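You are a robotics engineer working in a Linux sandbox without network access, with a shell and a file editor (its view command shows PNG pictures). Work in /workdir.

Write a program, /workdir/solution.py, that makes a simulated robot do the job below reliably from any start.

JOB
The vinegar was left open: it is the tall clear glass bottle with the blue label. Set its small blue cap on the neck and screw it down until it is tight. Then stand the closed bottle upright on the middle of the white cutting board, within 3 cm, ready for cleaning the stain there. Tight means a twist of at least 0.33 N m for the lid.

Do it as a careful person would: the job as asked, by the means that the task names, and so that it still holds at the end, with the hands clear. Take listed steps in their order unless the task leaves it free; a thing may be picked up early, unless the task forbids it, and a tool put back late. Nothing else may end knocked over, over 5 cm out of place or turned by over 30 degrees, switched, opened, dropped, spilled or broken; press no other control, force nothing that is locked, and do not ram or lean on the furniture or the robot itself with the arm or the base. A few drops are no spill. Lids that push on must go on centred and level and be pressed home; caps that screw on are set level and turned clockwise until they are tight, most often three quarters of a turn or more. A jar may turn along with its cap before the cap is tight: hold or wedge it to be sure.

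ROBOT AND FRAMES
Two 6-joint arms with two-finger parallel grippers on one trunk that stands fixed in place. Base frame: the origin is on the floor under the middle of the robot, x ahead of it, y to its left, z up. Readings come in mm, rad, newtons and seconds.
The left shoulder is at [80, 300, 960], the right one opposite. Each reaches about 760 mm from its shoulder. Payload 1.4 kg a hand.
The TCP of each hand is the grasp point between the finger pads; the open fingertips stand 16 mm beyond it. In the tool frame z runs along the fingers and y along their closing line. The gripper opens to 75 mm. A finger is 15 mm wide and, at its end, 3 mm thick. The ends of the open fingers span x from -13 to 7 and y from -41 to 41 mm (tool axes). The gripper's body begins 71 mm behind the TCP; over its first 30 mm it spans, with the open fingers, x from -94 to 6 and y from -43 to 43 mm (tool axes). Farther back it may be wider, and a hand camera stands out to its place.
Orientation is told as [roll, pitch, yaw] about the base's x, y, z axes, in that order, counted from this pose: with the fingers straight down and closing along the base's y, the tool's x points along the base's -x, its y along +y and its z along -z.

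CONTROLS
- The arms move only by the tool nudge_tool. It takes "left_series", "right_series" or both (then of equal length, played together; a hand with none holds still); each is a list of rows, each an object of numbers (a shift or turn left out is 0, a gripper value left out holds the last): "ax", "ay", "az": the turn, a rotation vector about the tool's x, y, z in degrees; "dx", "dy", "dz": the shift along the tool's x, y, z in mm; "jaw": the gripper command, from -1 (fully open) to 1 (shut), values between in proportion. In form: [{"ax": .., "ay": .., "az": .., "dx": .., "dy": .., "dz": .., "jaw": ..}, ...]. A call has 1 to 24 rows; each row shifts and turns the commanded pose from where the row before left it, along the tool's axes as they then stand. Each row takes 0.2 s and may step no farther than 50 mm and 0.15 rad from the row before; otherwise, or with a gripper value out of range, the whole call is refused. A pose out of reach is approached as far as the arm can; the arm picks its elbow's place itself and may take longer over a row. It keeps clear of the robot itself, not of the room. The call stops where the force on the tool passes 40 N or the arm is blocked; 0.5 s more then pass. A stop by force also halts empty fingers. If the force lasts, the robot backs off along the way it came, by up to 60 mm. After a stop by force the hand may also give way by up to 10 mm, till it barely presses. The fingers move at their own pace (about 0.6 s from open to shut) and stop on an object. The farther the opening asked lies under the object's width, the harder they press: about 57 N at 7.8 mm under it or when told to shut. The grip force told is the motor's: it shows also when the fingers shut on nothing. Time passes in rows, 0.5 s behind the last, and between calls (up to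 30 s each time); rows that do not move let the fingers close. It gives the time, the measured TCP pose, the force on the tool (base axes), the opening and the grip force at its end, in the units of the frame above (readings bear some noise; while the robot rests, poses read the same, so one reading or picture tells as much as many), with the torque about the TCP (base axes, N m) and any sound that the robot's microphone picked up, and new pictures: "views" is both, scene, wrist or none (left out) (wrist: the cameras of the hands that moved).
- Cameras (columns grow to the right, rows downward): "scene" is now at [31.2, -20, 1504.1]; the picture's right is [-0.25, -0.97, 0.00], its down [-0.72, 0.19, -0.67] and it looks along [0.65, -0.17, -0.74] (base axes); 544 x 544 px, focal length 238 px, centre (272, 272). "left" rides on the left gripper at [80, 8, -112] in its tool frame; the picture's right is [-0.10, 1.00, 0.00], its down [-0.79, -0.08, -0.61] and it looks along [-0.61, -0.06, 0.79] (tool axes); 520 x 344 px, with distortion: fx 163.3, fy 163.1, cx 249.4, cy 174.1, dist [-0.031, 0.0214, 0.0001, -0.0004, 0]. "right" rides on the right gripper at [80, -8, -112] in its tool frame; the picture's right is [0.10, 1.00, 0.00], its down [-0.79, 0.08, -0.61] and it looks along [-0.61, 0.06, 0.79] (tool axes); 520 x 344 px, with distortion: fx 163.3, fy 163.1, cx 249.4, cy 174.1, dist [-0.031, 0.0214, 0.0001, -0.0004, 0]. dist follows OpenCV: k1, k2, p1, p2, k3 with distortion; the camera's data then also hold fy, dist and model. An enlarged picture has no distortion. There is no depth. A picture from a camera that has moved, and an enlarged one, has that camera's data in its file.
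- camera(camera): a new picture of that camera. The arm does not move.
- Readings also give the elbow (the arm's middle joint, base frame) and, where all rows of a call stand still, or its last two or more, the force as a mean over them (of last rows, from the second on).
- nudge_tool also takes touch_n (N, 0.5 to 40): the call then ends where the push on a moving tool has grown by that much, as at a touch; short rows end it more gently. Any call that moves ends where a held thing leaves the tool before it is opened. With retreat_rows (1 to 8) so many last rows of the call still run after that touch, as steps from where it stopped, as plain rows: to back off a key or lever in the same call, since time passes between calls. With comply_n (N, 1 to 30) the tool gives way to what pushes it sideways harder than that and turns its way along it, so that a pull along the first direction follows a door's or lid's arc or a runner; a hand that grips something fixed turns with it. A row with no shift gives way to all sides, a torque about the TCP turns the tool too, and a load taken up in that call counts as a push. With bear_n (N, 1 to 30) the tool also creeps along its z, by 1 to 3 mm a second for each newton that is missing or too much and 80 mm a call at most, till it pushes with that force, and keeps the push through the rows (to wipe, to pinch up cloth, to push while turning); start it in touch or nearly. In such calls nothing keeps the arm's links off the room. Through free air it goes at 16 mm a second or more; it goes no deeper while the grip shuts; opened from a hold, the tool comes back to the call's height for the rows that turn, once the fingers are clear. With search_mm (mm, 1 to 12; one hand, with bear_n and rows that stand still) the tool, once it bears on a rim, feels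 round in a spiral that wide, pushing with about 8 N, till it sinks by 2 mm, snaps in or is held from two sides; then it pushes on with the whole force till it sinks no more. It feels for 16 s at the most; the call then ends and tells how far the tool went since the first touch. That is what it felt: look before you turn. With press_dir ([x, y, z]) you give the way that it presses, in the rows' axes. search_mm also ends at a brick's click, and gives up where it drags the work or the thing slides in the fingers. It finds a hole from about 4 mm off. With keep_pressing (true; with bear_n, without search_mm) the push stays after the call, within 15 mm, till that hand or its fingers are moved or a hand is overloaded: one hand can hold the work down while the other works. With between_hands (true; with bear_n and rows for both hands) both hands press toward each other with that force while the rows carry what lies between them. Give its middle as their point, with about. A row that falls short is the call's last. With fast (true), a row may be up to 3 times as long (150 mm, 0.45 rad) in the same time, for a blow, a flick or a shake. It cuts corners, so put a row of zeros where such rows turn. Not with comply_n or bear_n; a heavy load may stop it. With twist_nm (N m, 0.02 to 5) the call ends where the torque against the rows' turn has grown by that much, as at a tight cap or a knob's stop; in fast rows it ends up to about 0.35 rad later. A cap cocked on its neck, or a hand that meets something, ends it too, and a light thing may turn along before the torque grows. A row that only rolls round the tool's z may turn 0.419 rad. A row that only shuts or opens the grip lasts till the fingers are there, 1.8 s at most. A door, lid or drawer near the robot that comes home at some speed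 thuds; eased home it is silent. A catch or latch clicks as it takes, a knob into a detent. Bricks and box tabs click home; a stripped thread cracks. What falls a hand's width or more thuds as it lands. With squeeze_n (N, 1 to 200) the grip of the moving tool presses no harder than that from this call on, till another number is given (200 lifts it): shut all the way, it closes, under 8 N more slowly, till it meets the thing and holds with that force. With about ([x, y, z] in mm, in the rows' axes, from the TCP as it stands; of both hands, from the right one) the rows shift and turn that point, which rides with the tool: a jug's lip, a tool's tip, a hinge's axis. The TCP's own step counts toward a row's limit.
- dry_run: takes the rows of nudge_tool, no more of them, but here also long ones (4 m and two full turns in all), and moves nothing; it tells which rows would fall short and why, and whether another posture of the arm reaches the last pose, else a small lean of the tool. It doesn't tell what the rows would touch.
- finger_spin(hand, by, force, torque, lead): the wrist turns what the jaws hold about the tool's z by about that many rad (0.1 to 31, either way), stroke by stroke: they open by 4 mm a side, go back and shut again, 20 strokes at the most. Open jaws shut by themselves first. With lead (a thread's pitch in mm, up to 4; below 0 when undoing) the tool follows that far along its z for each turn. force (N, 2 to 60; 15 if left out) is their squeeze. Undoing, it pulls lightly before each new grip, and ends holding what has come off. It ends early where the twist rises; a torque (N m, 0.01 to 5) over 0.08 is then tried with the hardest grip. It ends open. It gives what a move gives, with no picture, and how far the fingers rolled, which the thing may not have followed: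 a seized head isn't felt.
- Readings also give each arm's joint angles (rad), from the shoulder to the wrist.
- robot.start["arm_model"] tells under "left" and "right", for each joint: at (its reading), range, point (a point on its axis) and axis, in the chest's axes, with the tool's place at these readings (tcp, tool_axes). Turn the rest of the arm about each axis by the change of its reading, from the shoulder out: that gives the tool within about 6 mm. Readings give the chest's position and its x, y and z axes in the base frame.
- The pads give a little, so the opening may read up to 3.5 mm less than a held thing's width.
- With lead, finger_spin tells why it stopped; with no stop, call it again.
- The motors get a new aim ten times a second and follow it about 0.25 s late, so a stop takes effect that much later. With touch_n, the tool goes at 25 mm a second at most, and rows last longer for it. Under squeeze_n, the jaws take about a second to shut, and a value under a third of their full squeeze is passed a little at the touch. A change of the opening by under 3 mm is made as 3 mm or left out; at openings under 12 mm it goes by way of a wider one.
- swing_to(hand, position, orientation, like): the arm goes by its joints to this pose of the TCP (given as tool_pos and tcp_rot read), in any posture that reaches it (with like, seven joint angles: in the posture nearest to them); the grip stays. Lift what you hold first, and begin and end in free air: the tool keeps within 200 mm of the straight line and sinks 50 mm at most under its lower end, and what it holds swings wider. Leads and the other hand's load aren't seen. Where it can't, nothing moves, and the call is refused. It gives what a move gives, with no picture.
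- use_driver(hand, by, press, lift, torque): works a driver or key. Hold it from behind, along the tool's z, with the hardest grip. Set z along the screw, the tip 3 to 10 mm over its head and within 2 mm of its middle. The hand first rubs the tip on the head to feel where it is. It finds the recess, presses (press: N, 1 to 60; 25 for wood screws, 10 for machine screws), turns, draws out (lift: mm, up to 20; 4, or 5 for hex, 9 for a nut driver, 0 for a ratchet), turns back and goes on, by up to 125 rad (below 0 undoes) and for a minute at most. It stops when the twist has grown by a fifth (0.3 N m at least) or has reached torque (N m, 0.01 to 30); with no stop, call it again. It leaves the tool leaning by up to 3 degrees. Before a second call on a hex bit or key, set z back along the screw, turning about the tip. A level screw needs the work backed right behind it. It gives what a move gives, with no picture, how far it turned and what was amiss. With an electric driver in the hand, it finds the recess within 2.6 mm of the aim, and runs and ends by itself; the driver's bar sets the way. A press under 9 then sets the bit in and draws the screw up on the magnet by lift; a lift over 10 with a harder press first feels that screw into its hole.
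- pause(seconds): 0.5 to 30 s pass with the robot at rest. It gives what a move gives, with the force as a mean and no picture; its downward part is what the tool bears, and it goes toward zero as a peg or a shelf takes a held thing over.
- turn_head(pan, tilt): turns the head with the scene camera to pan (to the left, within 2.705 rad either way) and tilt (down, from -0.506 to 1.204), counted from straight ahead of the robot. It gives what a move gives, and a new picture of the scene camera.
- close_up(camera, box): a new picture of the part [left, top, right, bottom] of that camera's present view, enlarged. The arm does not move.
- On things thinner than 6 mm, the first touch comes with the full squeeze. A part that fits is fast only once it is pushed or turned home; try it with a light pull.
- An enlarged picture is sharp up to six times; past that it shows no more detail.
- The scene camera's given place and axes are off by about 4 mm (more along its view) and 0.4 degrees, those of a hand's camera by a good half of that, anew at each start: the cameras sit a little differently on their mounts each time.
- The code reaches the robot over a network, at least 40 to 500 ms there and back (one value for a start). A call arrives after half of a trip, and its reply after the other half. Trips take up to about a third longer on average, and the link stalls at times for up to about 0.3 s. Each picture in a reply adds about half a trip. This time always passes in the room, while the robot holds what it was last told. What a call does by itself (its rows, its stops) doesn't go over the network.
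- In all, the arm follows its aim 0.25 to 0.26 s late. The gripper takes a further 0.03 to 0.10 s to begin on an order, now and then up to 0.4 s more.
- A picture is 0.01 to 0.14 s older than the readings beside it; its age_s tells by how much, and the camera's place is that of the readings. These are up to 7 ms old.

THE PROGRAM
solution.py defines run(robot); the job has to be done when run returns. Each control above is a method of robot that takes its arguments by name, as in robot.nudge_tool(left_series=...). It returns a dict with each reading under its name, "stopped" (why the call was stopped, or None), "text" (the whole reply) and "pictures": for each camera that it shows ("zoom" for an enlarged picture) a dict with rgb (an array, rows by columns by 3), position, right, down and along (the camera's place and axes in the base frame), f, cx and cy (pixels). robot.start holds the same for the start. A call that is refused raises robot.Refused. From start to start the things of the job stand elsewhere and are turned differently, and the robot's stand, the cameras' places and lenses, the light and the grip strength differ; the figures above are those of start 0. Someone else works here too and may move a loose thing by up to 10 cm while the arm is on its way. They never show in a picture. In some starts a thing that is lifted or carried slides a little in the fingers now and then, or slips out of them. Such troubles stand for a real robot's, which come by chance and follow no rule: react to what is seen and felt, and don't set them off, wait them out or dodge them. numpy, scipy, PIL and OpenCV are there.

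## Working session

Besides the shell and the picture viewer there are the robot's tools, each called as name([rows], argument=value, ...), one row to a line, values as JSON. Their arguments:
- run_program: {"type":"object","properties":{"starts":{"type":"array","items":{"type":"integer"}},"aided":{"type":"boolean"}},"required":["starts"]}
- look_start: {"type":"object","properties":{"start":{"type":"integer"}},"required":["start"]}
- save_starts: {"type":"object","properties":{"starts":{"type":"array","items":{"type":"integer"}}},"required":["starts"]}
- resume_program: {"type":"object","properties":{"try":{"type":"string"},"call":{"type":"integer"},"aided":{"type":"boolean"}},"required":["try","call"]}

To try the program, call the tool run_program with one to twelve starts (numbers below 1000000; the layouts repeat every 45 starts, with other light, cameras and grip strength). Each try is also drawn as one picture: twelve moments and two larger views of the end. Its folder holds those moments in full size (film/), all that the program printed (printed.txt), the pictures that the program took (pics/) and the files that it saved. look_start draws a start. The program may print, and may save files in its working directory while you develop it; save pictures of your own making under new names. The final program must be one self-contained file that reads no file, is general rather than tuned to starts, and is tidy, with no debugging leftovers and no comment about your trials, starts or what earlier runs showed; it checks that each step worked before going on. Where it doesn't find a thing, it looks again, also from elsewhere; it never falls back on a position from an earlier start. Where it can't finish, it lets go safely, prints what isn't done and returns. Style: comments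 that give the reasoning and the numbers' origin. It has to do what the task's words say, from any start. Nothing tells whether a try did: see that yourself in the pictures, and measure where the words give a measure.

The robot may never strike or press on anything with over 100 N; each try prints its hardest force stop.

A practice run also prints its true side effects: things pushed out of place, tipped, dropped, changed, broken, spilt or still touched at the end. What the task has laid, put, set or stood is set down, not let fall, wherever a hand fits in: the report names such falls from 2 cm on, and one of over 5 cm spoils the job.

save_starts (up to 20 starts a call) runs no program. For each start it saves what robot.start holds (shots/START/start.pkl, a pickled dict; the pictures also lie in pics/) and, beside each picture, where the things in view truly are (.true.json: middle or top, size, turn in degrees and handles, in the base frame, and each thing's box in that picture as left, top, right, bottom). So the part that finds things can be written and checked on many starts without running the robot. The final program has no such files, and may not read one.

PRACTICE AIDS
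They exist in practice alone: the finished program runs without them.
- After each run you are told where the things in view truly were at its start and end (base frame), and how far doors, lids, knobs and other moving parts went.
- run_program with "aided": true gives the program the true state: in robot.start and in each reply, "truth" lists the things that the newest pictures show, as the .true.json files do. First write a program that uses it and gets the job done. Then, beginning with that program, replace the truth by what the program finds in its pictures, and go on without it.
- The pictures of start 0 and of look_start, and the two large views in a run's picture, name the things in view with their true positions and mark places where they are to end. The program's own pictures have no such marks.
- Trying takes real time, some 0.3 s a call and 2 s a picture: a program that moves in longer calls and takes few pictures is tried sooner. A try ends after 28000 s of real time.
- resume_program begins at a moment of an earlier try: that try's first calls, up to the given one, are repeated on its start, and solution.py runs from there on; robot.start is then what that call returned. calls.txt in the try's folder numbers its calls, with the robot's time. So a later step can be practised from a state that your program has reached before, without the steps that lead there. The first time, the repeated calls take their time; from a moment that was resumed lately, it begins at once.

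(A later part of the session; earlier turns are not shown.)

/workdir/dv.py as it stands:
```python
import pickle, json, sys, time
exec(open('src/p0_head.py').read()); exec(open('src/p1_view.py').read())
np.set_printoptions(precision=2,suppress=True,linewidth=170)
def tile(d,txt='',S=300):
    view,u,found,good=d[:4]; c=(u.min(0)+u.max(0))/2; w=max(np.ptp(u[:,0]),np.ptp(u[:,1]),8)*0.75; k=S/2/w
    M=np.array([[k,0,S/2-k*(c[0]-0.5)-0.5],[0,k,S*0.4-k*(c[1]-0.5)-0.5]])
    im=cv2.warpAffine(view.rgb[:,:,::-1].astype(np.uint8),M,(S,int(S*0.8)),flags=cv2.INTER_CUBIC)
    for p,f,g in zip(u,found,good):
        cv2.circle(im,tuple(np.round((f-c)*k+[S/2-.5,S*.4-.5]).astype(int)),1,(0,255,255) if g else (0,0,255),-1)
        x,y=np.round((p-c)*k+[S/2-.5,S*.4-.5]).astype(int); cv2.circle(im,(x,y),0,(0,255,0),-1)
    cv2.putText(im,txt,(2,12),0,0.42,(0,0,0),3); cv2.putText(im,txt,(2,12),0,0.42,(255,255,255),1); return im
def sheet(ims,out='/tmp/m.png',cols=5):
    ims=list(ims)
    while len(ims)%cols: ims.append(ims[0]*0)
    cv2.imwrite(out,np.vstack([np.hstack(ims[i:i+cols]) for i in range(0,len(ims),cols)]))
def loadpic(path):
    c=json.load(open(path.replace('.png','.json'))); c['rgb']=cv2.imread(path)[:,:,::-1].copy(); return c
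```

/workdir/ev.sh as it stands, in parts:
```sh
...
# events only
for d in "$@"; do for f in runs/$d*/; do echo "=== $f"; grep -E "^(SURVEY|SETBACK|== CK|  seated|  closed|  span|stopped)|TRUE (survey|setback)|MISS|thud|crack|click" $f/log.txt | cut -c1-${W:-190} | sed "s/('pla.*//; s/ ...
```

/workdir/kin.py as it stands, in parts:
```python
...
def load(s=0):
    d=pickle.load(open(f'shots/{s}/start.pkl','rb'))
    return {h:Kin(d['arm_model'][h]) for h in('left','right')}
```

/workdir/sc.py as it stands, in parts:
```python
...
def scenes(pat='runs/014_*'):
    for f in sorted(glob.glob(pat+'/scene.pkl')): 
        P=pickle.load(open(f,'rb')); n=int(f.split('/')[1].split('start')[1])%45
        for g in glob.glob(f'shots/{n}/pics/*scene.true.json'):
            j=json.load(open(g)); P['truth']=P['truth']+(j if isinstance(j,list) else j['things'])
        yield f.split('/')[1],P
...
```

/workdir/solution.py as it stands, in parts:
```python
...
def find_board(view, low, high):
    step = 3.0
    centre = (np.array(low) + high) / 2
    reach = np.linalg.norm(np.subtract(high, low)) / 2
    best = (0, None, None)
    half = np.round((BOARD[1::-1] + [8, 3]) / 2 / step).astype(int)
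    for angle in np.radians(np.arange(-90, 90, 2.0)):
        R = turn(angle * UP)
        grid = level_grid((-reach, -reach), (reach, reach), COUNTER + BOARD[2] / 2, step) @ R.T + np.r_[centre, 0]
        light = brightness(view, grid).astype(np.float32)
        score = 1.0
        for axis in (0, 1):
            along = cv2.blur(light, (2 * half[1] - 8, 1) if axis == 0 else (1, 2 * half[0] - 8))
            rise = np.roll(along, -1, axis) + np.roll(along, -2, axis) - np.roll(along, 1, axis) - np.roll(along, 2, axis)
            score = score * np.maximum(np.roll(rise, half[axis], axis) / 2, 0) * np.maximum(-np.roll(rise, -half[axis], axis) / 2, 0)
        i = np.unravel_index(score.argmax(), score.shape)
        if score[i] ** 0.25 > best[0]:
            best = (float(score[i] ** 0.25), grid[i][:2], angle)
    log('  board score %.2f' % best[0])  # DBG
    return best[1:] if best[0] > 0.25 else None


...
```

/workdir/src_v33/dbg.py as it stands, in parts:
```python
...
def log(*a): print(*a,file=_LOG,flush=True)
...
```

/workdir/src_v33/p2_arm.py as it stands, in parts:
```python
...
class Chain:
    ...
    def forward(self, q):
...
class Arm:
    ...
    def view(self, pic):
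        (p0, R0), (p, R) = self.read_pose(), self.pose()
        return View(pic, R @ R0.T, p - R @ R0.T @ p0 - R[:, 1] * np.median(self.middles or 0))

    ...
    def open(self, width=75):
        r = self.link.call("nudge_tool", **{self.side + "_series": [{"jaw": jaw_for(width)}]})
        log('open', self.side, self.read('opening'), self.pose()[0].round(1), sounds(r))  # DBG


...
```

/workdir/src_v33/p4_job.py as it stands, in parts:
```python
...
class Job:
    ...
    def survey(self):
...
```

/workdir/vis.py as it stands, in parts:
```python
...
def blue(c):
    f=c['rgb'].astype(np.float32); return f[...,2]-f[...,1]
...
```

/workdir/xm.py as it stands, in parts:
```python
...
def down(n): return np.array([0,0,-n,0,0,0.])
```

```bash
cd /workdir; for s in 7 20 33; do sed -n '/SURVEY/,$p' runs/034_start$s/log.txt | grep -v -E "^cal|^[0-9]|TRUE" | sed -E 's/array//g; s/np.float64//g; s/ +/ /g' | tr '\n' ' ' | sed -E 's/(cap (None|\[[^]]*\]))/\1\n/g'; done; python3 - <<'EOF'
import pickle,numpy as np,cv2
Sx=pickle.load(open('runs/034_start7/scenes.pkl','rb'))
ims=[cv2.resize(v['rgb'][::-1,::-1,::-1],(390,258)) for t,v in Sx[2:]]
ims=[ims[i] for i in (0,1,2,4,5,6,8,9)]
cv2.imwrite('/tmp/m.png',np.vstack([np.hstack(ims[:4]),np.hstack(ims[4:])]))
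EOF
```

```text
SURVEY edge 508.0 board (([ 640.51, -183.49]), (0.0)) ring [ 672.5 25. 1066. ] capped False cap [618.5 175. 859. ]
  bottle scores [(0.1), (0.11), (0.07), (0.09)]  cap scores [(0.72), (0.36), (0.22), (0.27)] left -110 380 board bottle (None, False) cap [611. 173.5 859. ]
  bottle scores [(0.1), (0.11), (0.11), (0.1)]  cap scores [(0.72), (0.13)] left 100 380 board bottle (None, False) cap [611. 173.5 859. ]
  bottle scores [(0.12), (0.08), (0.08), (0.04)]  cap scores [(0.14), (0.25), (0.12), (0.18)] left -110 150 board bottle (None, False) cap None
  board score 0.22  bottle scores [(0.13), (0.08), (0.08), (0.07)]  cap scores [(0.14), (0.19), (0.25), (0.12)] left -600 120 board None bottle (None, False) cap None
  bottle scores [(0.37), (0.1)]  cap scores [(0.68), (0.15), (0.15), (0.14)] right -110 380 board bottle (([ 701., 49., 1066.]), False) cap [638. 191.5 859. ]
  bottle scores []  cap scores [(0.68), (0.15), (0.12)] right 100 380 board bottle (None, False) cap [638. 191.5 859. ]
  bottle scores [(0.41), (0.1)]  cap scores [(0.13), (0.11)] right -110 150 board bottle (([ 701. , 47.5, 1066. ]), False) cap None
  board score 0.19  bottle scores [(0.08), (0.13), (0.13), (0.19)]  cap scores [(0.2), (0.13)] right -600 120 board None bottle (None, False) cap None
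 SURVEY edge 462.0 board (([ 630.51, -228.49]), (0.0)) ring [ 643. 62.5 1066. ] capped False cap [571. 179.5 859. ]
  bottle scores [(0.4), (0.15), (0.12), (0.1)]  cap scores [(0.72), (0.58), (0.45), (0.42)] left -110 380 board bottle (([ 656.5, 50.5, 1066. ]), False) cap [571. 179.5 859. ]
  bottle scores [(0.16), (0.12), (0.05), (0.09)]  cap scores [(0.71), (0.14)] left 100 380 board bottle (None, False) cap [571. 178. 859.]
  bottle scores [(0.44), (0.14), (0.09), (0.06)]  cap scores [(0.51), (0.4), (0.3), (0.11)] left -110 150 board bottle (([ 653.5, 53.5, 1066. ]), False) cap None
  board score 0.22  bottle scores [(0.41), (0.13), (0.09), (0.14)]  cap scores [(0.5), (0.4), (0.12), (0.31)] left -600 120 board None bottle (([ 653.5, 54. , 1066. ]), False) cap None
  bottle scores [(0.49), (0.16), (0.13), (0.07)]  cap scores [(0.72), (0.6), (0.21), (0.1)] right -110 380 board bottle (([ 661. , 86.5, 1066. ]), False) cap [572.5 193. 859. ]
  bottle scores [(0.2), (0.06), (0.04)]  cap scores [(0.71), (0.48), (0.1), (0.17)] right 100 380 board bottle (None, False) cap [572.5 193. 859. ]
  bottle scores [(0.49), (0.17), (0.14), (0.08)]  cap scores [(0.61), (0.21), (0.16), (0.14)] right -110 150 board bottle (([ 661. , 86.5, 1066. ]), False) cap [680.5 95.5 859. ]
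  board score 0.27  bottle scores [(0.38), (0.08), (0.1), (0.1)]  cap scores [(0.68), (0.34), (0.21), (0.21)] right -600 120 board (([ 634.11, -222.9 ]), (-0.03490658503988659)) bottle (([ 667., 93., 1066.]), False) cap [682. 94.5 859. ]
 SURVEY edge 512.0 board (([ 625.25, -227.11]), (-0.2792526803190927)) ring [ 670.5 46. 1066. ] capped False cap [622.5 179.5 859. ]
  bottle scores [(0.26), (0.12), (0.1), (0.07)]  cap scores [(0.72), (0.54), (0.15), (0.19)] left -110 380 board bottle (None, False) cap [637.5 179.5 859. ]
  bottle scores [(0.12), (0.1), (0.08), (0.11)]  cap scores [(0.72), (0.2)] left 100 380 board bottle (None, False) cap [637.5 179.5 859. ]
  bottle scores [(0.38), (0.11), (0.07), (0.06)]  cap scores [(0.43), (0.12), (0.11), (0.2)] left -110 150 board bottle (([ 690. , 41.5, 1066. ]), False) cap None
  board score 0.26  bottle scores [(0.4), (0.12), (0.08), (0.08)]  cap scores [(0.41), (0.12), (0.21), (0.14)] left -600 120 board (([ 642.29, -233.1 ]), (-0.24434609527920614)) bottle (([ 688.5, 42. , 1066. ]), False) cap None
  bottle scores [(0.55), (0.11)]  cap scores [(0.71), (0.17), (0.02), (0.12)] right -110 380 board bottle (([ 690., 55., 1066.]), False) cap [639. 185.5 859. ]
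  bottle scores []  cap scores [(0.7), (0.15), (0.12), (0.02)] right 100 380 board bottle (None, False) cap [639. 185.5 859. ]
  bottle scores [(0.55), (0.12)]  cap scores [(0.16), (0.03), (0.12), (0.0)] right -110 150 board bottle (([ 690., 55., 1066.]), False) cap None
  board score 0.29  bottle scores [(0.27), (0.1), (0.13), (0.07)]  cap scores [(0.04), (0.18), (0.12), (0.1)] right -600 120 board (([ 643.01, -217.82]), (-0.24434609527920614)) bottle (None, False) cap None
 
```

View /tmp/m.png

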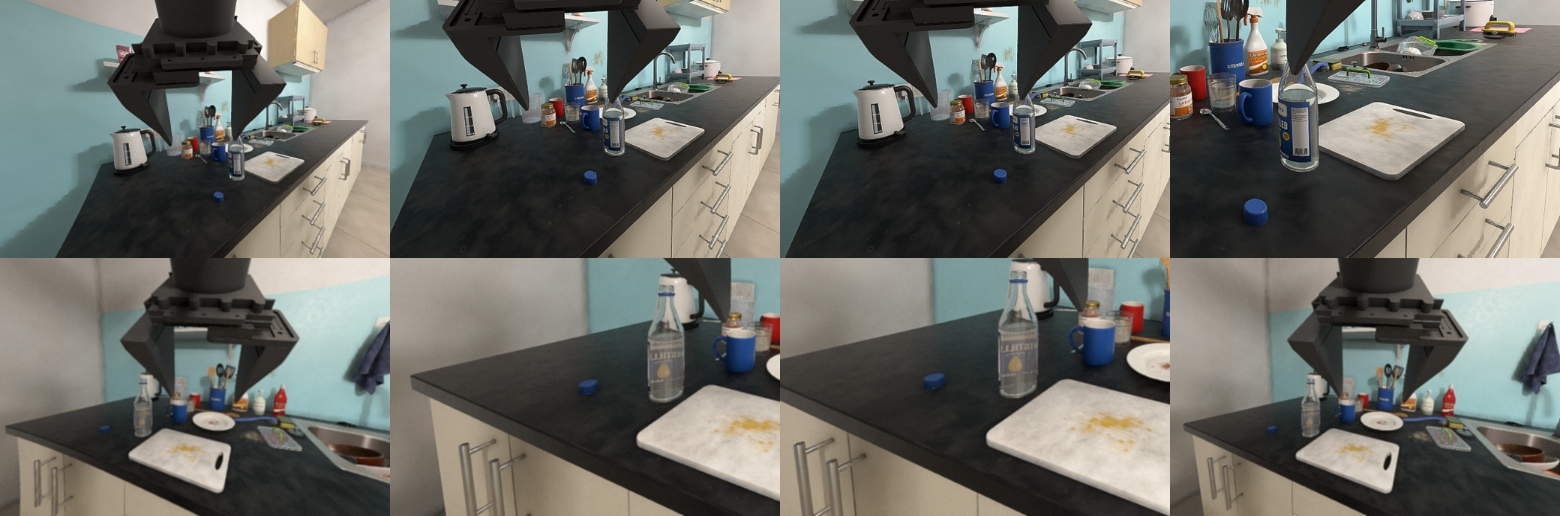

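```bash
cd /workdir; cat > src/p0_head.py <<'EOF'
"""Screws the cap onto the vinegar bottle and stands the bottle on the cutting board.

The head camera tells roughly where bottle, cap and board are. A bottle that stands too far back for both hands is
first fetched forward. The right hand then holds its body while the left one sets the cap on the neck and turns it
in strokes until the twist shows it tight. Last, the right hand carries the bottle to the middle of the board.

The arms are soft and their readings lie some degrees off. So each hand finds its thing again with its own camera
just before it grips, and every move is commanded with the give of the joints allowed for. Between steps the counter
is surveyed anew and the next step is chosen from what is seen: that makes good a slip or a thing that was moved.

Lengths are in mm, forces in N and twists in N m. Headings, leans and tilts are in degrees, other angles in rad.
"""
import cv2
import numpy as np
from scipy.linalg import block_diag
from scipy.ndimage import map_coordinates
from scipy.spatial.transform import Rotation

# ---------------------------------------------------------------------------------------------------------------------
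# The things. All sizes are measured on them; where they stand is found in the pictures.

COUNTER = 850.0                         # height of the counter's top
SLAB = 30.0                             # thickness of its dark slab, over pale cupboards
BOARD = np.array([190.0, 300.0, 11.0])  # width, length, thickness

BOTTLE_WEIGHT = 7.0
BODY_R, NECK_R, MOUTH_R = 33.0, 14.6, 13.7
# Clear glass hardly shows, so the bottle is known by the blue ring that the cap has left on its neck.
RING_R, RING_HALF = 15.42, 2.05         # radius, half height
RING_Z = 216.0                          # of its middle over the bottle's foot
TAPER_Z = (131.0, 196.0)                # between these heights the body narrows to the neck

CAP_R, CAP_TOP_R, CAP_LIP_R = 15.6, 14.6, 15.8
CAP_HALF = 8.8
# Height of the cap's middle over the ring's: resting on the mouth, resting on the thread, screwed down.
ON_MOUTH, ON_THREAD, HOME = 26.5, 14.5, 11.4

UP = np.array([0.0, 0.0, 1.0])


class Setback(Exception):
    """A step has not worked. The hands let go, and the job goes on from a new survey."""


def turn(rotation_vector):
    return Rotation.from_rotvec(rotation_vector).as_matrix()


def rotvec(R):
    return Rotation.from_matrix(R).as_rotvec()


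def unit(v):
    return v / np.maximum(np.linalg.norm(v, axis=-1, keepdims=True), 1e-9)


def ahead(heading):
    return np.array([np.cos(np.radians(heading)), np.sin(np.radians(heading)), 0])


def level_grid(low, high, z, step):
    x, y = np.meshgrid(np.arange(low[0], high[0], step), np.arange(low[1], high[1], step), indexing="ij")
    return np.stack([x, y, np.full(x.shape, z)], -1)


def box_corners(low, high):
    return np.array(np.meshgrid(*zip(low, high)), float).reshape(3, -1).T


EOF
cat > src/p1_view.py <<'EOF'
# ---------------------------------------------------------------------------------------------------------------------
# Pictures, and the outlines of cap and ring in them

class View:
    """A picture with its camera. R and t take the camera from where it is read to where it truly is."""

    def __init__(self, picture, R=np.eye(3), t=np.zeros(3)):
        self.rgb = np.asarray(picture["rgb"], np.float32)
        self.size = np.array(self.rgb.shape[1::-1])
        self.eye = R @ np.array(picture["position"], float) + t
        axes = np.array([picture["right"], picture["down"], picture["along"]], float)
        self.axes = Rotation.from_matrix(axes).as_matrix() @ R.T
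        self.f = np.array([picture["f"], picture.get("fy") or picture["f"]], float)
        self.centre = np.array([picture["cx"], picture["cy"]], float)
        # Only the radial distortion counts: the tangential one stays under half a pixel.
        dist = picture.get("dist")
        self.k = None if dist is None else np.array(dist, float)[[0, 1, 4]]

    def stretch(self, r2):
        return 1 + r2 * (self.k[0] + r2 * (self.k[1] + r2 * self.k[2]))

    def project(self, points):
        X = (np.asarray(points) - self.eye) @ self.axes.T
        d = X[..., :2] / np.maximum(X[..., 2:], 1.0)
        if self.k is not None:
            d = d * self.stretch((d * d).sum(-1, keepdims=True))
        return d * self.f + self.centre

    def rays(self, pixels):
        d = (np.asarray(pixels) - self.centre) / self.f
        if self.k is not None:
            r = np.linspace(0.001, 2.2, 200)  # in focal lengths, out past the picture's corners
            gain = self.stretch(r * r)
            d = d / np.interp(np.linalg.norm(d, axis=-1, keepdims=True), r * gain, gain)
        return unit(np.concatenate([d, np.ones_like(d[..., :1])], -1) @ self.axes)

    def px_per_mm(self, point):
        return self.f[0] / max((point - self.eye) @ self.axes[2], 1.0)

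    def raised(self, point, rise):
        """The place that shows at the same pixel as the point, but lies so much higher."""
        return point + (self.eye - point) * rise / (self.eye[2] - point[2])


def blur(image, sigma=0.8):
    """The default is just enough to even out the cameras' grain."""
    return cv2.GaussianBlur(image, (0, 0), sigma)


def sample(image, pixels):
    return map_coordinates(image, [pixels[..., 1] - 0.5, pixels[..., 0] - 0.5], order=1)


def blueness(rgb):
    """1 for the cap's blue, in light or shade; 0 for grey, white and the turquoise wall, which are as green as blue."""
    return np.clip((rgb[..., 2] - rgb[..., 1]) / (rgb[..., 2] + 25) / 0.35, 0, 1)


def slopes(image, sigma, faint):
    """Which way the image rises at each pixel; slopes well over `faint` count as 1, however strong they are."""
    gy, gx = np.gradient(blur(image, sigma))
    norm = np.hypot(gx, gy) + faint
    return gx / norm, gy / norm


def rise_across(slope, points, normals):
    return sample(slope[0], points) * normals[..., 0] + sample(slope[1], points) * normals[..., 1]


# A shape gives the edges of a round thing that show to an eye so high over its middle. An edge is a list of
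# (radius, angle from the side that faces the eye, height over the middle). All run the same way round the outline,
# which tells outside from inside. Arcs end 25 degrees before the flanks, where the corners are rounded.

def arc(r, h, start, end, n=14):
    return [(r, a, h) for a in np.radians(np.linspace(start, end, n + 1))]


def flank(r, side, h0, h1, n=10):
    return [(r, side * np.pi / 2, h) for h in np.linspace(h0, h1, n + 1)]


def cap_top(height):
    return arc(CAP_TOP_R, CAP_HALF, 115, 245) if height > CAP_HALF else arc(CAP_TOP_R, CAP_HALF, 65, -65)


def screwed_cap_shape(height):
    """Without the lower rim, which may merge with the ring."""
    return [flank(CAP_R, 1, -6, 6), cap_top(height), flank(CAP_R, -1, 6, -6)]


def cap_shape(height):
    return [arc(CAP_R, -CAP_HALF, -65, 65)] + screwed_cap_shape(height)


def seated_cap_shape(height):
    """The fingers hide the flanks of a held cap, all but the lip at their foot."""
    return [arc(CAP_R, -CAP_HALF, -65, 65), flank(CAP_LIP_R, 1, -8.3, -6.9, 6),
            cap_top(height), flank(CAP_LIP_R, -1, -6.9, -8.3, 6)]


def held_cap_shape(height):
    """In the air and seen from below, the far half of the rim is the outline."""
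    edges = seated_cap_shape(height)
    return edges if height > -CAP_HALF else [arc(CAP_R, -CAP_HALF, -115, -245)] + edges[1:]


def ring_shape(height):
    """Only the ring's near side; the face that shows ends at the glass."""
    low, high = (RING_R, MOUTH_R) if height > 0 else (NECK_R, RING_R)
    return [arc(low, -RING_HALF, -65, 65), flank(RING_R, 1, -0.7 * RING_HALF, 0.7 * RING_HALF),
            arc(high, RING_HALF, 65, -65), flank(RING_R, -1, 0.7 * RING_HALF, -0.7 * RING_HALF)]


def trace(view, edges, centres, axis=UP):
    """For each edge, its points in the picture and their outward normals, with the thing at each of the centres."""
    centres = np.atleast_2d(centres)
    to_eye = view.eye - centres
    front = unit(to_eye - (to_eye @ axis)[:, None] * axis)[:, None]
    side = np.cross(axis, front)
    traced = []
    for edge in edges:
        r, a, h = np.array(edge).T[..., None]
        u = view.project(centres[:, None] + r * np.cos(a) * front + r * np.sin(a) * side + h * axis)
        d = unit(u[:, 1:] - u[:, :-1])
        traced.append(((u[:, 1:] + u[:, :-1]) / 2, np.stack([-d[..., 1], d[..., 0]], -1)))
    return traced


def search(view, shape, centres, grain, axis=UP, near=False):
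    """Scores centres that lie `grain` apart, from 0 to 1, by how well blue gives way to other colours at all edges.

    From near by, a cap in the hand's shadow is more dark than blue, so darkness counts too, and one lost edge is
    forgiven.
    """
    middle = centres.mean(0)
    sigma = max(0.8, 0.6 * grain * view.px_per_mm(middle))  # so wide that no edge falls between two centres
    rgb = blur(view.rgb)
    cues = [(blueness(rgb) + np.clip((rgb[..., 2] - rgb[..., 1]) / 80, 0, 1)) / 2]
    if near and shape is not ring_shape:
        cues.append(1 - np.sqrt(np.minimum(rgb.mean(2), 100) / 100))
    cues = [slopes(cue, sigma, 0.06 / sigma) for cue in cues]
    edges = [edge[::2] for edge in shape((view.eye - middle) @ axis)]
    score = np.ones(len(centres))
    for points, normals in trace(view, edges, centres, axis):
        fall = np.max([-rise_across(cue, points, normals) for cue in cues], 0).mean(1)
        score *= (np.maximum(fall, 0.15 * near) + 0.05) ** (1 / len(edges))
    return score


def frustum(view, near, spread, grain):
    """Centres within `spread` of `near`. Depth shows only in a thing's size, so its steps are longer: each moves
    an edge 20 mm from the centre by one grain."""
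    ray = near - view.eye
    a = unit(np.cross(view.axes[1], ray))
    b = unit(np.cross(ray, a))
    across = np.arange(-spread, spread + 0.01, grain)
    step = grain / 20
    count = np.ceil(spread / np.linalg.norm(ray) / step)
    A, B, D = [g.reshape(-1, 1) for g in np.meshgrid(across, across, np.arange(-count, count + 0.5) * step)]
    return view.eye + (ray + A * a + B * b) * (1 + D)


def refine(view, shape, centre, axis, shifts, turns):
    """Draws the shape's edges onto the picture's. Gives centre, axis and the share of each edge that was found.

    The rows of `shifts` and `turns` are the ways in which the thing may lie off, each as long as is likely.
    """
    scale = view.px_per_mm(centre)
    rgb = blur(view.rgb, max(0.8, 0.15 * scale))
    edges = shape((view.eye - centre) @ axis)
    ways = block_diag(shifts, turns)
    x, each_way = np.zeros(len(ways)), np.eye(len(ways))

    def placed(x):
        return centre + (x @ ways)[:3], turn((x @ ways)[3:]) @ axis

    def outline(x):
        return [np.concatenate(part, 1)[0] for part in zip(*trace(view, edges, *placed(x)))]

    # The reach (mm) starts at the search's grain and narrows till the edges of glass and fingers lie outside it.
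    for reach in (1.6, 1.0, 0.6, 0.5):
        u, n = outline(x)
        offsets = np.arange(-reach * scale - 1.5, reach * scale + 1.6, 0.25)
        line = u[:, None] + n[:, None] * offsets[:, None]
        colour = np.stack([sample(rgb[..., i], line) for i in range(3)], -1)
        inner, drop, offsets = colour[:, :-4], colour[:, :-4] - colour[:, 4:], offsets[2:-2]
        # An edge is where blue ends, or where any colour follows on blue or on near black.
        on_thing = (blueness(inner) > 0.3) | (inner.mean(-1) < 50) & (drop.sum(-1) < 0)
        strength = np.maximum(drop[..., 2] - drop[..., 1], 0) + 0.25 * np.linalg.norm(drop, axis=-1) * on_thing
        strength *= np.exp(-0.5 * (offsets / (reach * scale + 1)) ** 2)
        best = strength.argmax(1)
        seen = (best > 0) & (best < len(offsets) - 1) & (strength.max(1) > 1.5)
        found = u + n * offsets[best][:, None]
        # Least squares in which stray points count less and less; 0.05 is an edge's scatter in mm, squared.
        for _ in range(4):
            u = outline(x)[0]
            miss = ((found - u) * n).sum(1) / scale
            J = np.stack([((outline(x + d)[0] - u) * n).sum(1) / scale / 0.001 for d in 0.001 * each_way], 1)
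            weight = seen / (1 + (miss / (0.25 * reach + 0.3 / scale)) ** 2) ** 2
            x = x + np.linalg.solve((J.T * weight) @ J + 0.05 * each_way, (J.T * weight) @ miss - 0.05 * x)
    good = seen & (np.abs(miss) < 0.3 + 0.5 / scale)
    shares = [part.mean() for part in np.split(good, np.cumsum([len(edge) - 1 for edge in edges])[:-1])]
    LAST[:] = view, u, found, good, miss, [len(e) - 1 for e in edges]  # DBG
    return *placed(x), np.array(shares)


def fit(view, shape, centres, grain, axes, shifts, turns):
    """The centre and axis of a thing seen from near by. `axes` begins with the likeliest."""
    fits = []
    for axis in axes:
        score = search(view, shape, centres, grain, axis, near=True)
        fits.append((*refine(view, shape, centres[score.argmax()], axis, shifts, turns), score.max()))
        if len(fits) == 1 or fits[-1][2].mean() > max(f[2].mean() for f in fits[:-1]): kept = list(LAST)  # DBG
        # A wrong axis can match most of an outline, but only the right one matches nearly all of it.
        if fits[-1][2].mean() >= 0.92:
            break
    centre, axis, shares, score = max(fits, key=lambda f: f[2].mean())
    FITS.append(('%s %.2f' % (shape.__name__[:-6], score), *kept, shape.__name__, centres, grain, axes, shifts, turns, centre, axis, shares, score))  # DBG
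    log('  fit', len(FITS) - 1, shape.__name__[:-6], centre, centre - centres.mean(0), np.degrees(axis[:2]), '%.2f' % score, shares)  # DBG
    # One edge may be hidden, but not two.
    if score < 0.5 or shares.mean() < 0.7 or np.sort(shares)[1] < 0.5:
        raise Setback(f"the hand's camera does not show the {'bottle' if shape is ring_shape else 'cap'}")
    return centre, axis


EOF
cat > src/p3_scene.py <<'EOF'
# ---------------------------------------------------------------------------------------------------------------------
# Finding the things from afar. `low` and `high` are the corners of the stretch of counter that is searched.

def brightness(view, points):
    return np.sqrt(sample(blur(view.rgb.mean(2), 0.7), view.project(points)) / 255)


def find_edge(view):
    """The x of the counter's front, where the pale cupboards give way to the dark slab. The robot stands square to
    it, between a hand's length and an arm's length away."""
    grid = level_grid((380, -450), (680, 350), COUNTER - SLAB, 2.0)
    light = brightness(view, grid)
    return float(grid[3 + np.median(light[:-6] - light[6:], axis=1).argmax(), 0, 0])


def find_board(view, low, high):
    """The middle and turn of a bright rectangle of the board's size, or None."""
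    step = 3.0
    middle, reach = (np.array(low) + high) / 2, np.linalg.norm(np.subtract(high, low)) / 2
    # The board's sides show as well as its top, and make it look a little larger.
    half = np.round((BOARD[:2] + [8, 3]) / 2 / step).astype(int)
    square = level_grid((-reach, -reach), (reach, reach), COUNTER + BOARD[2] / 2, step)
    # A step from the dark counter to white is 0.4 or more on this scale; no other four edges reach 0.25 together.
    best, board = 0.25, None
    for angle in np.radians(np.arange(-90, 90, 2.0)):
        grid = square @ turn(angle * UP).T + np.r_[middle, 0]
        light = brightness(view, grid).astype(np.float32)
        score = 1.0
        for axis, side in enumerate([(2 * half[1] - 8, 1), (1, 2 * half[0] - 8)]):  # less the round corners
            along = cv2.blur(light, side)
            rise = sum(np.roll(along, -k, axis) - np.roll(along, k, axis) for k in (1, 2)) / 2
            score = score * np.maximum(np.roll(rise, half[axis], axis), 0)
            score = score * np.maximum(-np.roll(rise, -half[axis], axis), 0)
        i = np.unravel_index(score.argmax(), score.shape)
        if score[i] ** 0.25 > best:
            best, board = score[i] ** 0.25, (grid[i][:2], angle)
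    log('  board score %.2f' % best)  # DBG
    return board


def sightings(view, shape, low, high, z):
    """The four best places for a blue shape at the height z, with their scores."""
    grid = level_grid(low, high, z, 1.5).reshape(-1, 3)
    # Only places whose near side is blue are worth scoring.
    near_side = grid + 13 * unit((view.eye - grid) * [1, 1, 0])
    grid = grid[sample(blueness(blur(view.rgb)), view.project(near_side)) > 0.3]
    if not len(grid):
        return []
    score, found = search(view, shape, grid, 1.5), []
    while len(found) < 4 and score.max() > 0.1:
        found.append((score.max(), grid[score.argmax()]))
        score[np.linalg.norm(grid - found[-1][1], axis=1) < 25] = 0
    return found


def solid_blue(view, centre):
    """The share of blue inside a cap's outline; print on a label does not fill it."""
    spots = view.project(centre) + view.px_per_mm(centre) * level_grid((-9, -9), (10, 10), 0, 3)[..., :2]
    return (sample(blueness(blur(view.rgb)), spots) > 0.4).mean()


def bottle_below(view, ring):
    """From 0 to 1, how clearly the flanks and the foot of an upright bottle show under a ring. Glass may be lighter
    or darker than what lies behind it."""
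    slope = slopes(np.sqrt(view.rgb.mean(2) / 255), 1.5 * view.px_per_mm(ring), 0.006)
    steps = np.linspace(0, 2, 21)
    radii = np.interp(steps, [0, 1, 2], [BODY_R, BODY_R, 16])
    heights = np.interp(steps, [0, 1, 2], [21, TAPER_Z[0], TAPER_Z[1] - 5]) - RING_Z
    edges = [[(r, side * np.pi / 2, h) for r, h in zip(radii, heights)] for side in (1, -1)]
    edges.append(arc(BODY_R - 1, 3 - RING_Z, -60, 60, 8))
    return np.mean([np.abs(rise_across(slope, *edge)).mean() for edge in trace(view, edges, ring)])


def find_bottle(view, low, high, may_be_capped):
    """The middle of the ring, or None, and whether the cap is on."""
    found = [(score, ring, False) for score, ring in sightings(view, ring_shape, low, high, COUNTER + RING_Z)]
    if may_be_capped:
        # A closed bottle shows its ring too, so the cap is given a fifth more weight.
        found += [(1.2 * score * solid_blue(view, cap), cap - HOME * UP, True)
                  for score, cap in sightings(view, screwed_cap_shape, low, high, COUNTER + RING_Z + HOME)]
    found = [(score * bottle_below(view, ring), ring, capped) for score, ring, capped in found]
    log('  bottle scores', [round(float(f[0]), 2) for f in found])  # DBG
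    score, ring, capped = max(found, key=lambda f: f[0], default=(0, None, False))
    # 0.35 is both scores at 0.6. The other blue things on the counter have no bottle's outline under them.
    return (ring, capped) if score > 0.35 else (None, False)


def find_cap(view, low, high, ring):
    """The middle of the cap lying on the counter, or None."""
    def on_label(cap):
        sight = np.linspace(cap, view.raised(cap, TAPER_Z[0]), 30)
        return ring is not None and np.linalg.norm((sight - ring)[:, :2], axis=1).min() < BODY_R + 7

    found = [(score * solid_blue(view, cap), cap)
             for score, cap in sightings(view, cap_shape, low, high, COUNTER + CAP_HALF) if not on_label(cap)]
    log('  cap scores', [round(float(f[0]), 2) for f in found])  # DBG
    score, cap = max(found, key=lambda f: f[0], default=(0, None))
    # Part of a larger blue thing, such as the mug, matches two of the four edges at best.
    return cap if score > 0.55 else None


EOF
grep -h "board score" runs/03[0-3]_*/log.txt | sort | uniq -c | tr '\n' ' '; echo; grep -h "cap scores" runs/03[0-3]_*/log.txt | sed 's/np.float64//g' | tr -d '(),[]' | awk '{m=0;s=0;for(i=3;i<=NF;i++){if($i>m){s=m;m=$i}else if($i>s)s=$i}; print m,s}' | sort -n | awk 'NR<4{print} {if($2>x)x=$2} END{print "max second",x}';  grep -h "bottle scores" runs/03[0-3]_*/log.txt | sed 's/np.float64//g' | tr -d '(),[]' | awk '{m=0;for(i=3;i<=NF;i++){if($i>m){m=$i}}; print m}' | sort -n | uniq -c | head -12 | tr '\n' ' '; cat sc.py
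```

```text
      1   board score 0.29       1   board score 0.30       1   board score 0.31       8   board score 0.32       8   board score 0.33       4   board score 0.34       9   board score 0.35      14   board score 0.36      22   board score 0.37      15   board score 0.38      25   board score 0.39      13   board score 0.40      21   board score 0.41      19   board score 0.42      10   board score 0.43       7   board score 0.44       5   board score 0.45       2   board score 0.46       4   board score 0.47 
0.18 0.14
0.18 0.14
0.18 0.14
max second 0.61
      1 0.08       4 0.09      10 0.1       8 0.11       5 0.12       7 0.13       3 0.14       4 0.15       1 0.16       1 0.17       1 0.18       1 0.26 from dv import *
import glob
def scenes(pat='runs/014_*'):
    for f in sorted(glob.glob(pat+'/scene.pkl')): 
        P=pickle.load(open(f,'rb')); n=int(f.split('/')[1].split('start')[1])%45
        for g in glob.glob(f'shots/{n}/pics/*scene.true.json'):
            j=json.load(open(g)); P['truth']=P['truth']+(j if isinstance(j,list) else j['things'])
        yield f.split('/')[1],P
def tru(T,name):
    return [o for o in T if o['name']==name and not(name=='lid' and o['size'][0]>40)][0]
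if __name__=='__main__':
    S=list(scenes()); print(S[0][1]['a']['rgb'].shape,[round(s['a']['f']/s['wide']['f'],1) for _,s in S],[round(s['b']['f']/s['wide']['f'],1) for _,s in S])
    sheet([cv2.resize(s['a']['rgb'][:,:,::-1],(380,380),interpolation=cv2.INTER_AREA) for _,s in S],cols=4)
    sheet([cv2.resize(s['b']['rgb'][:,:,::-1],(300,300),interpolation=cv2.INTER_AREA) for _,s in S],'/tmp/m2.png',cols=4)
```

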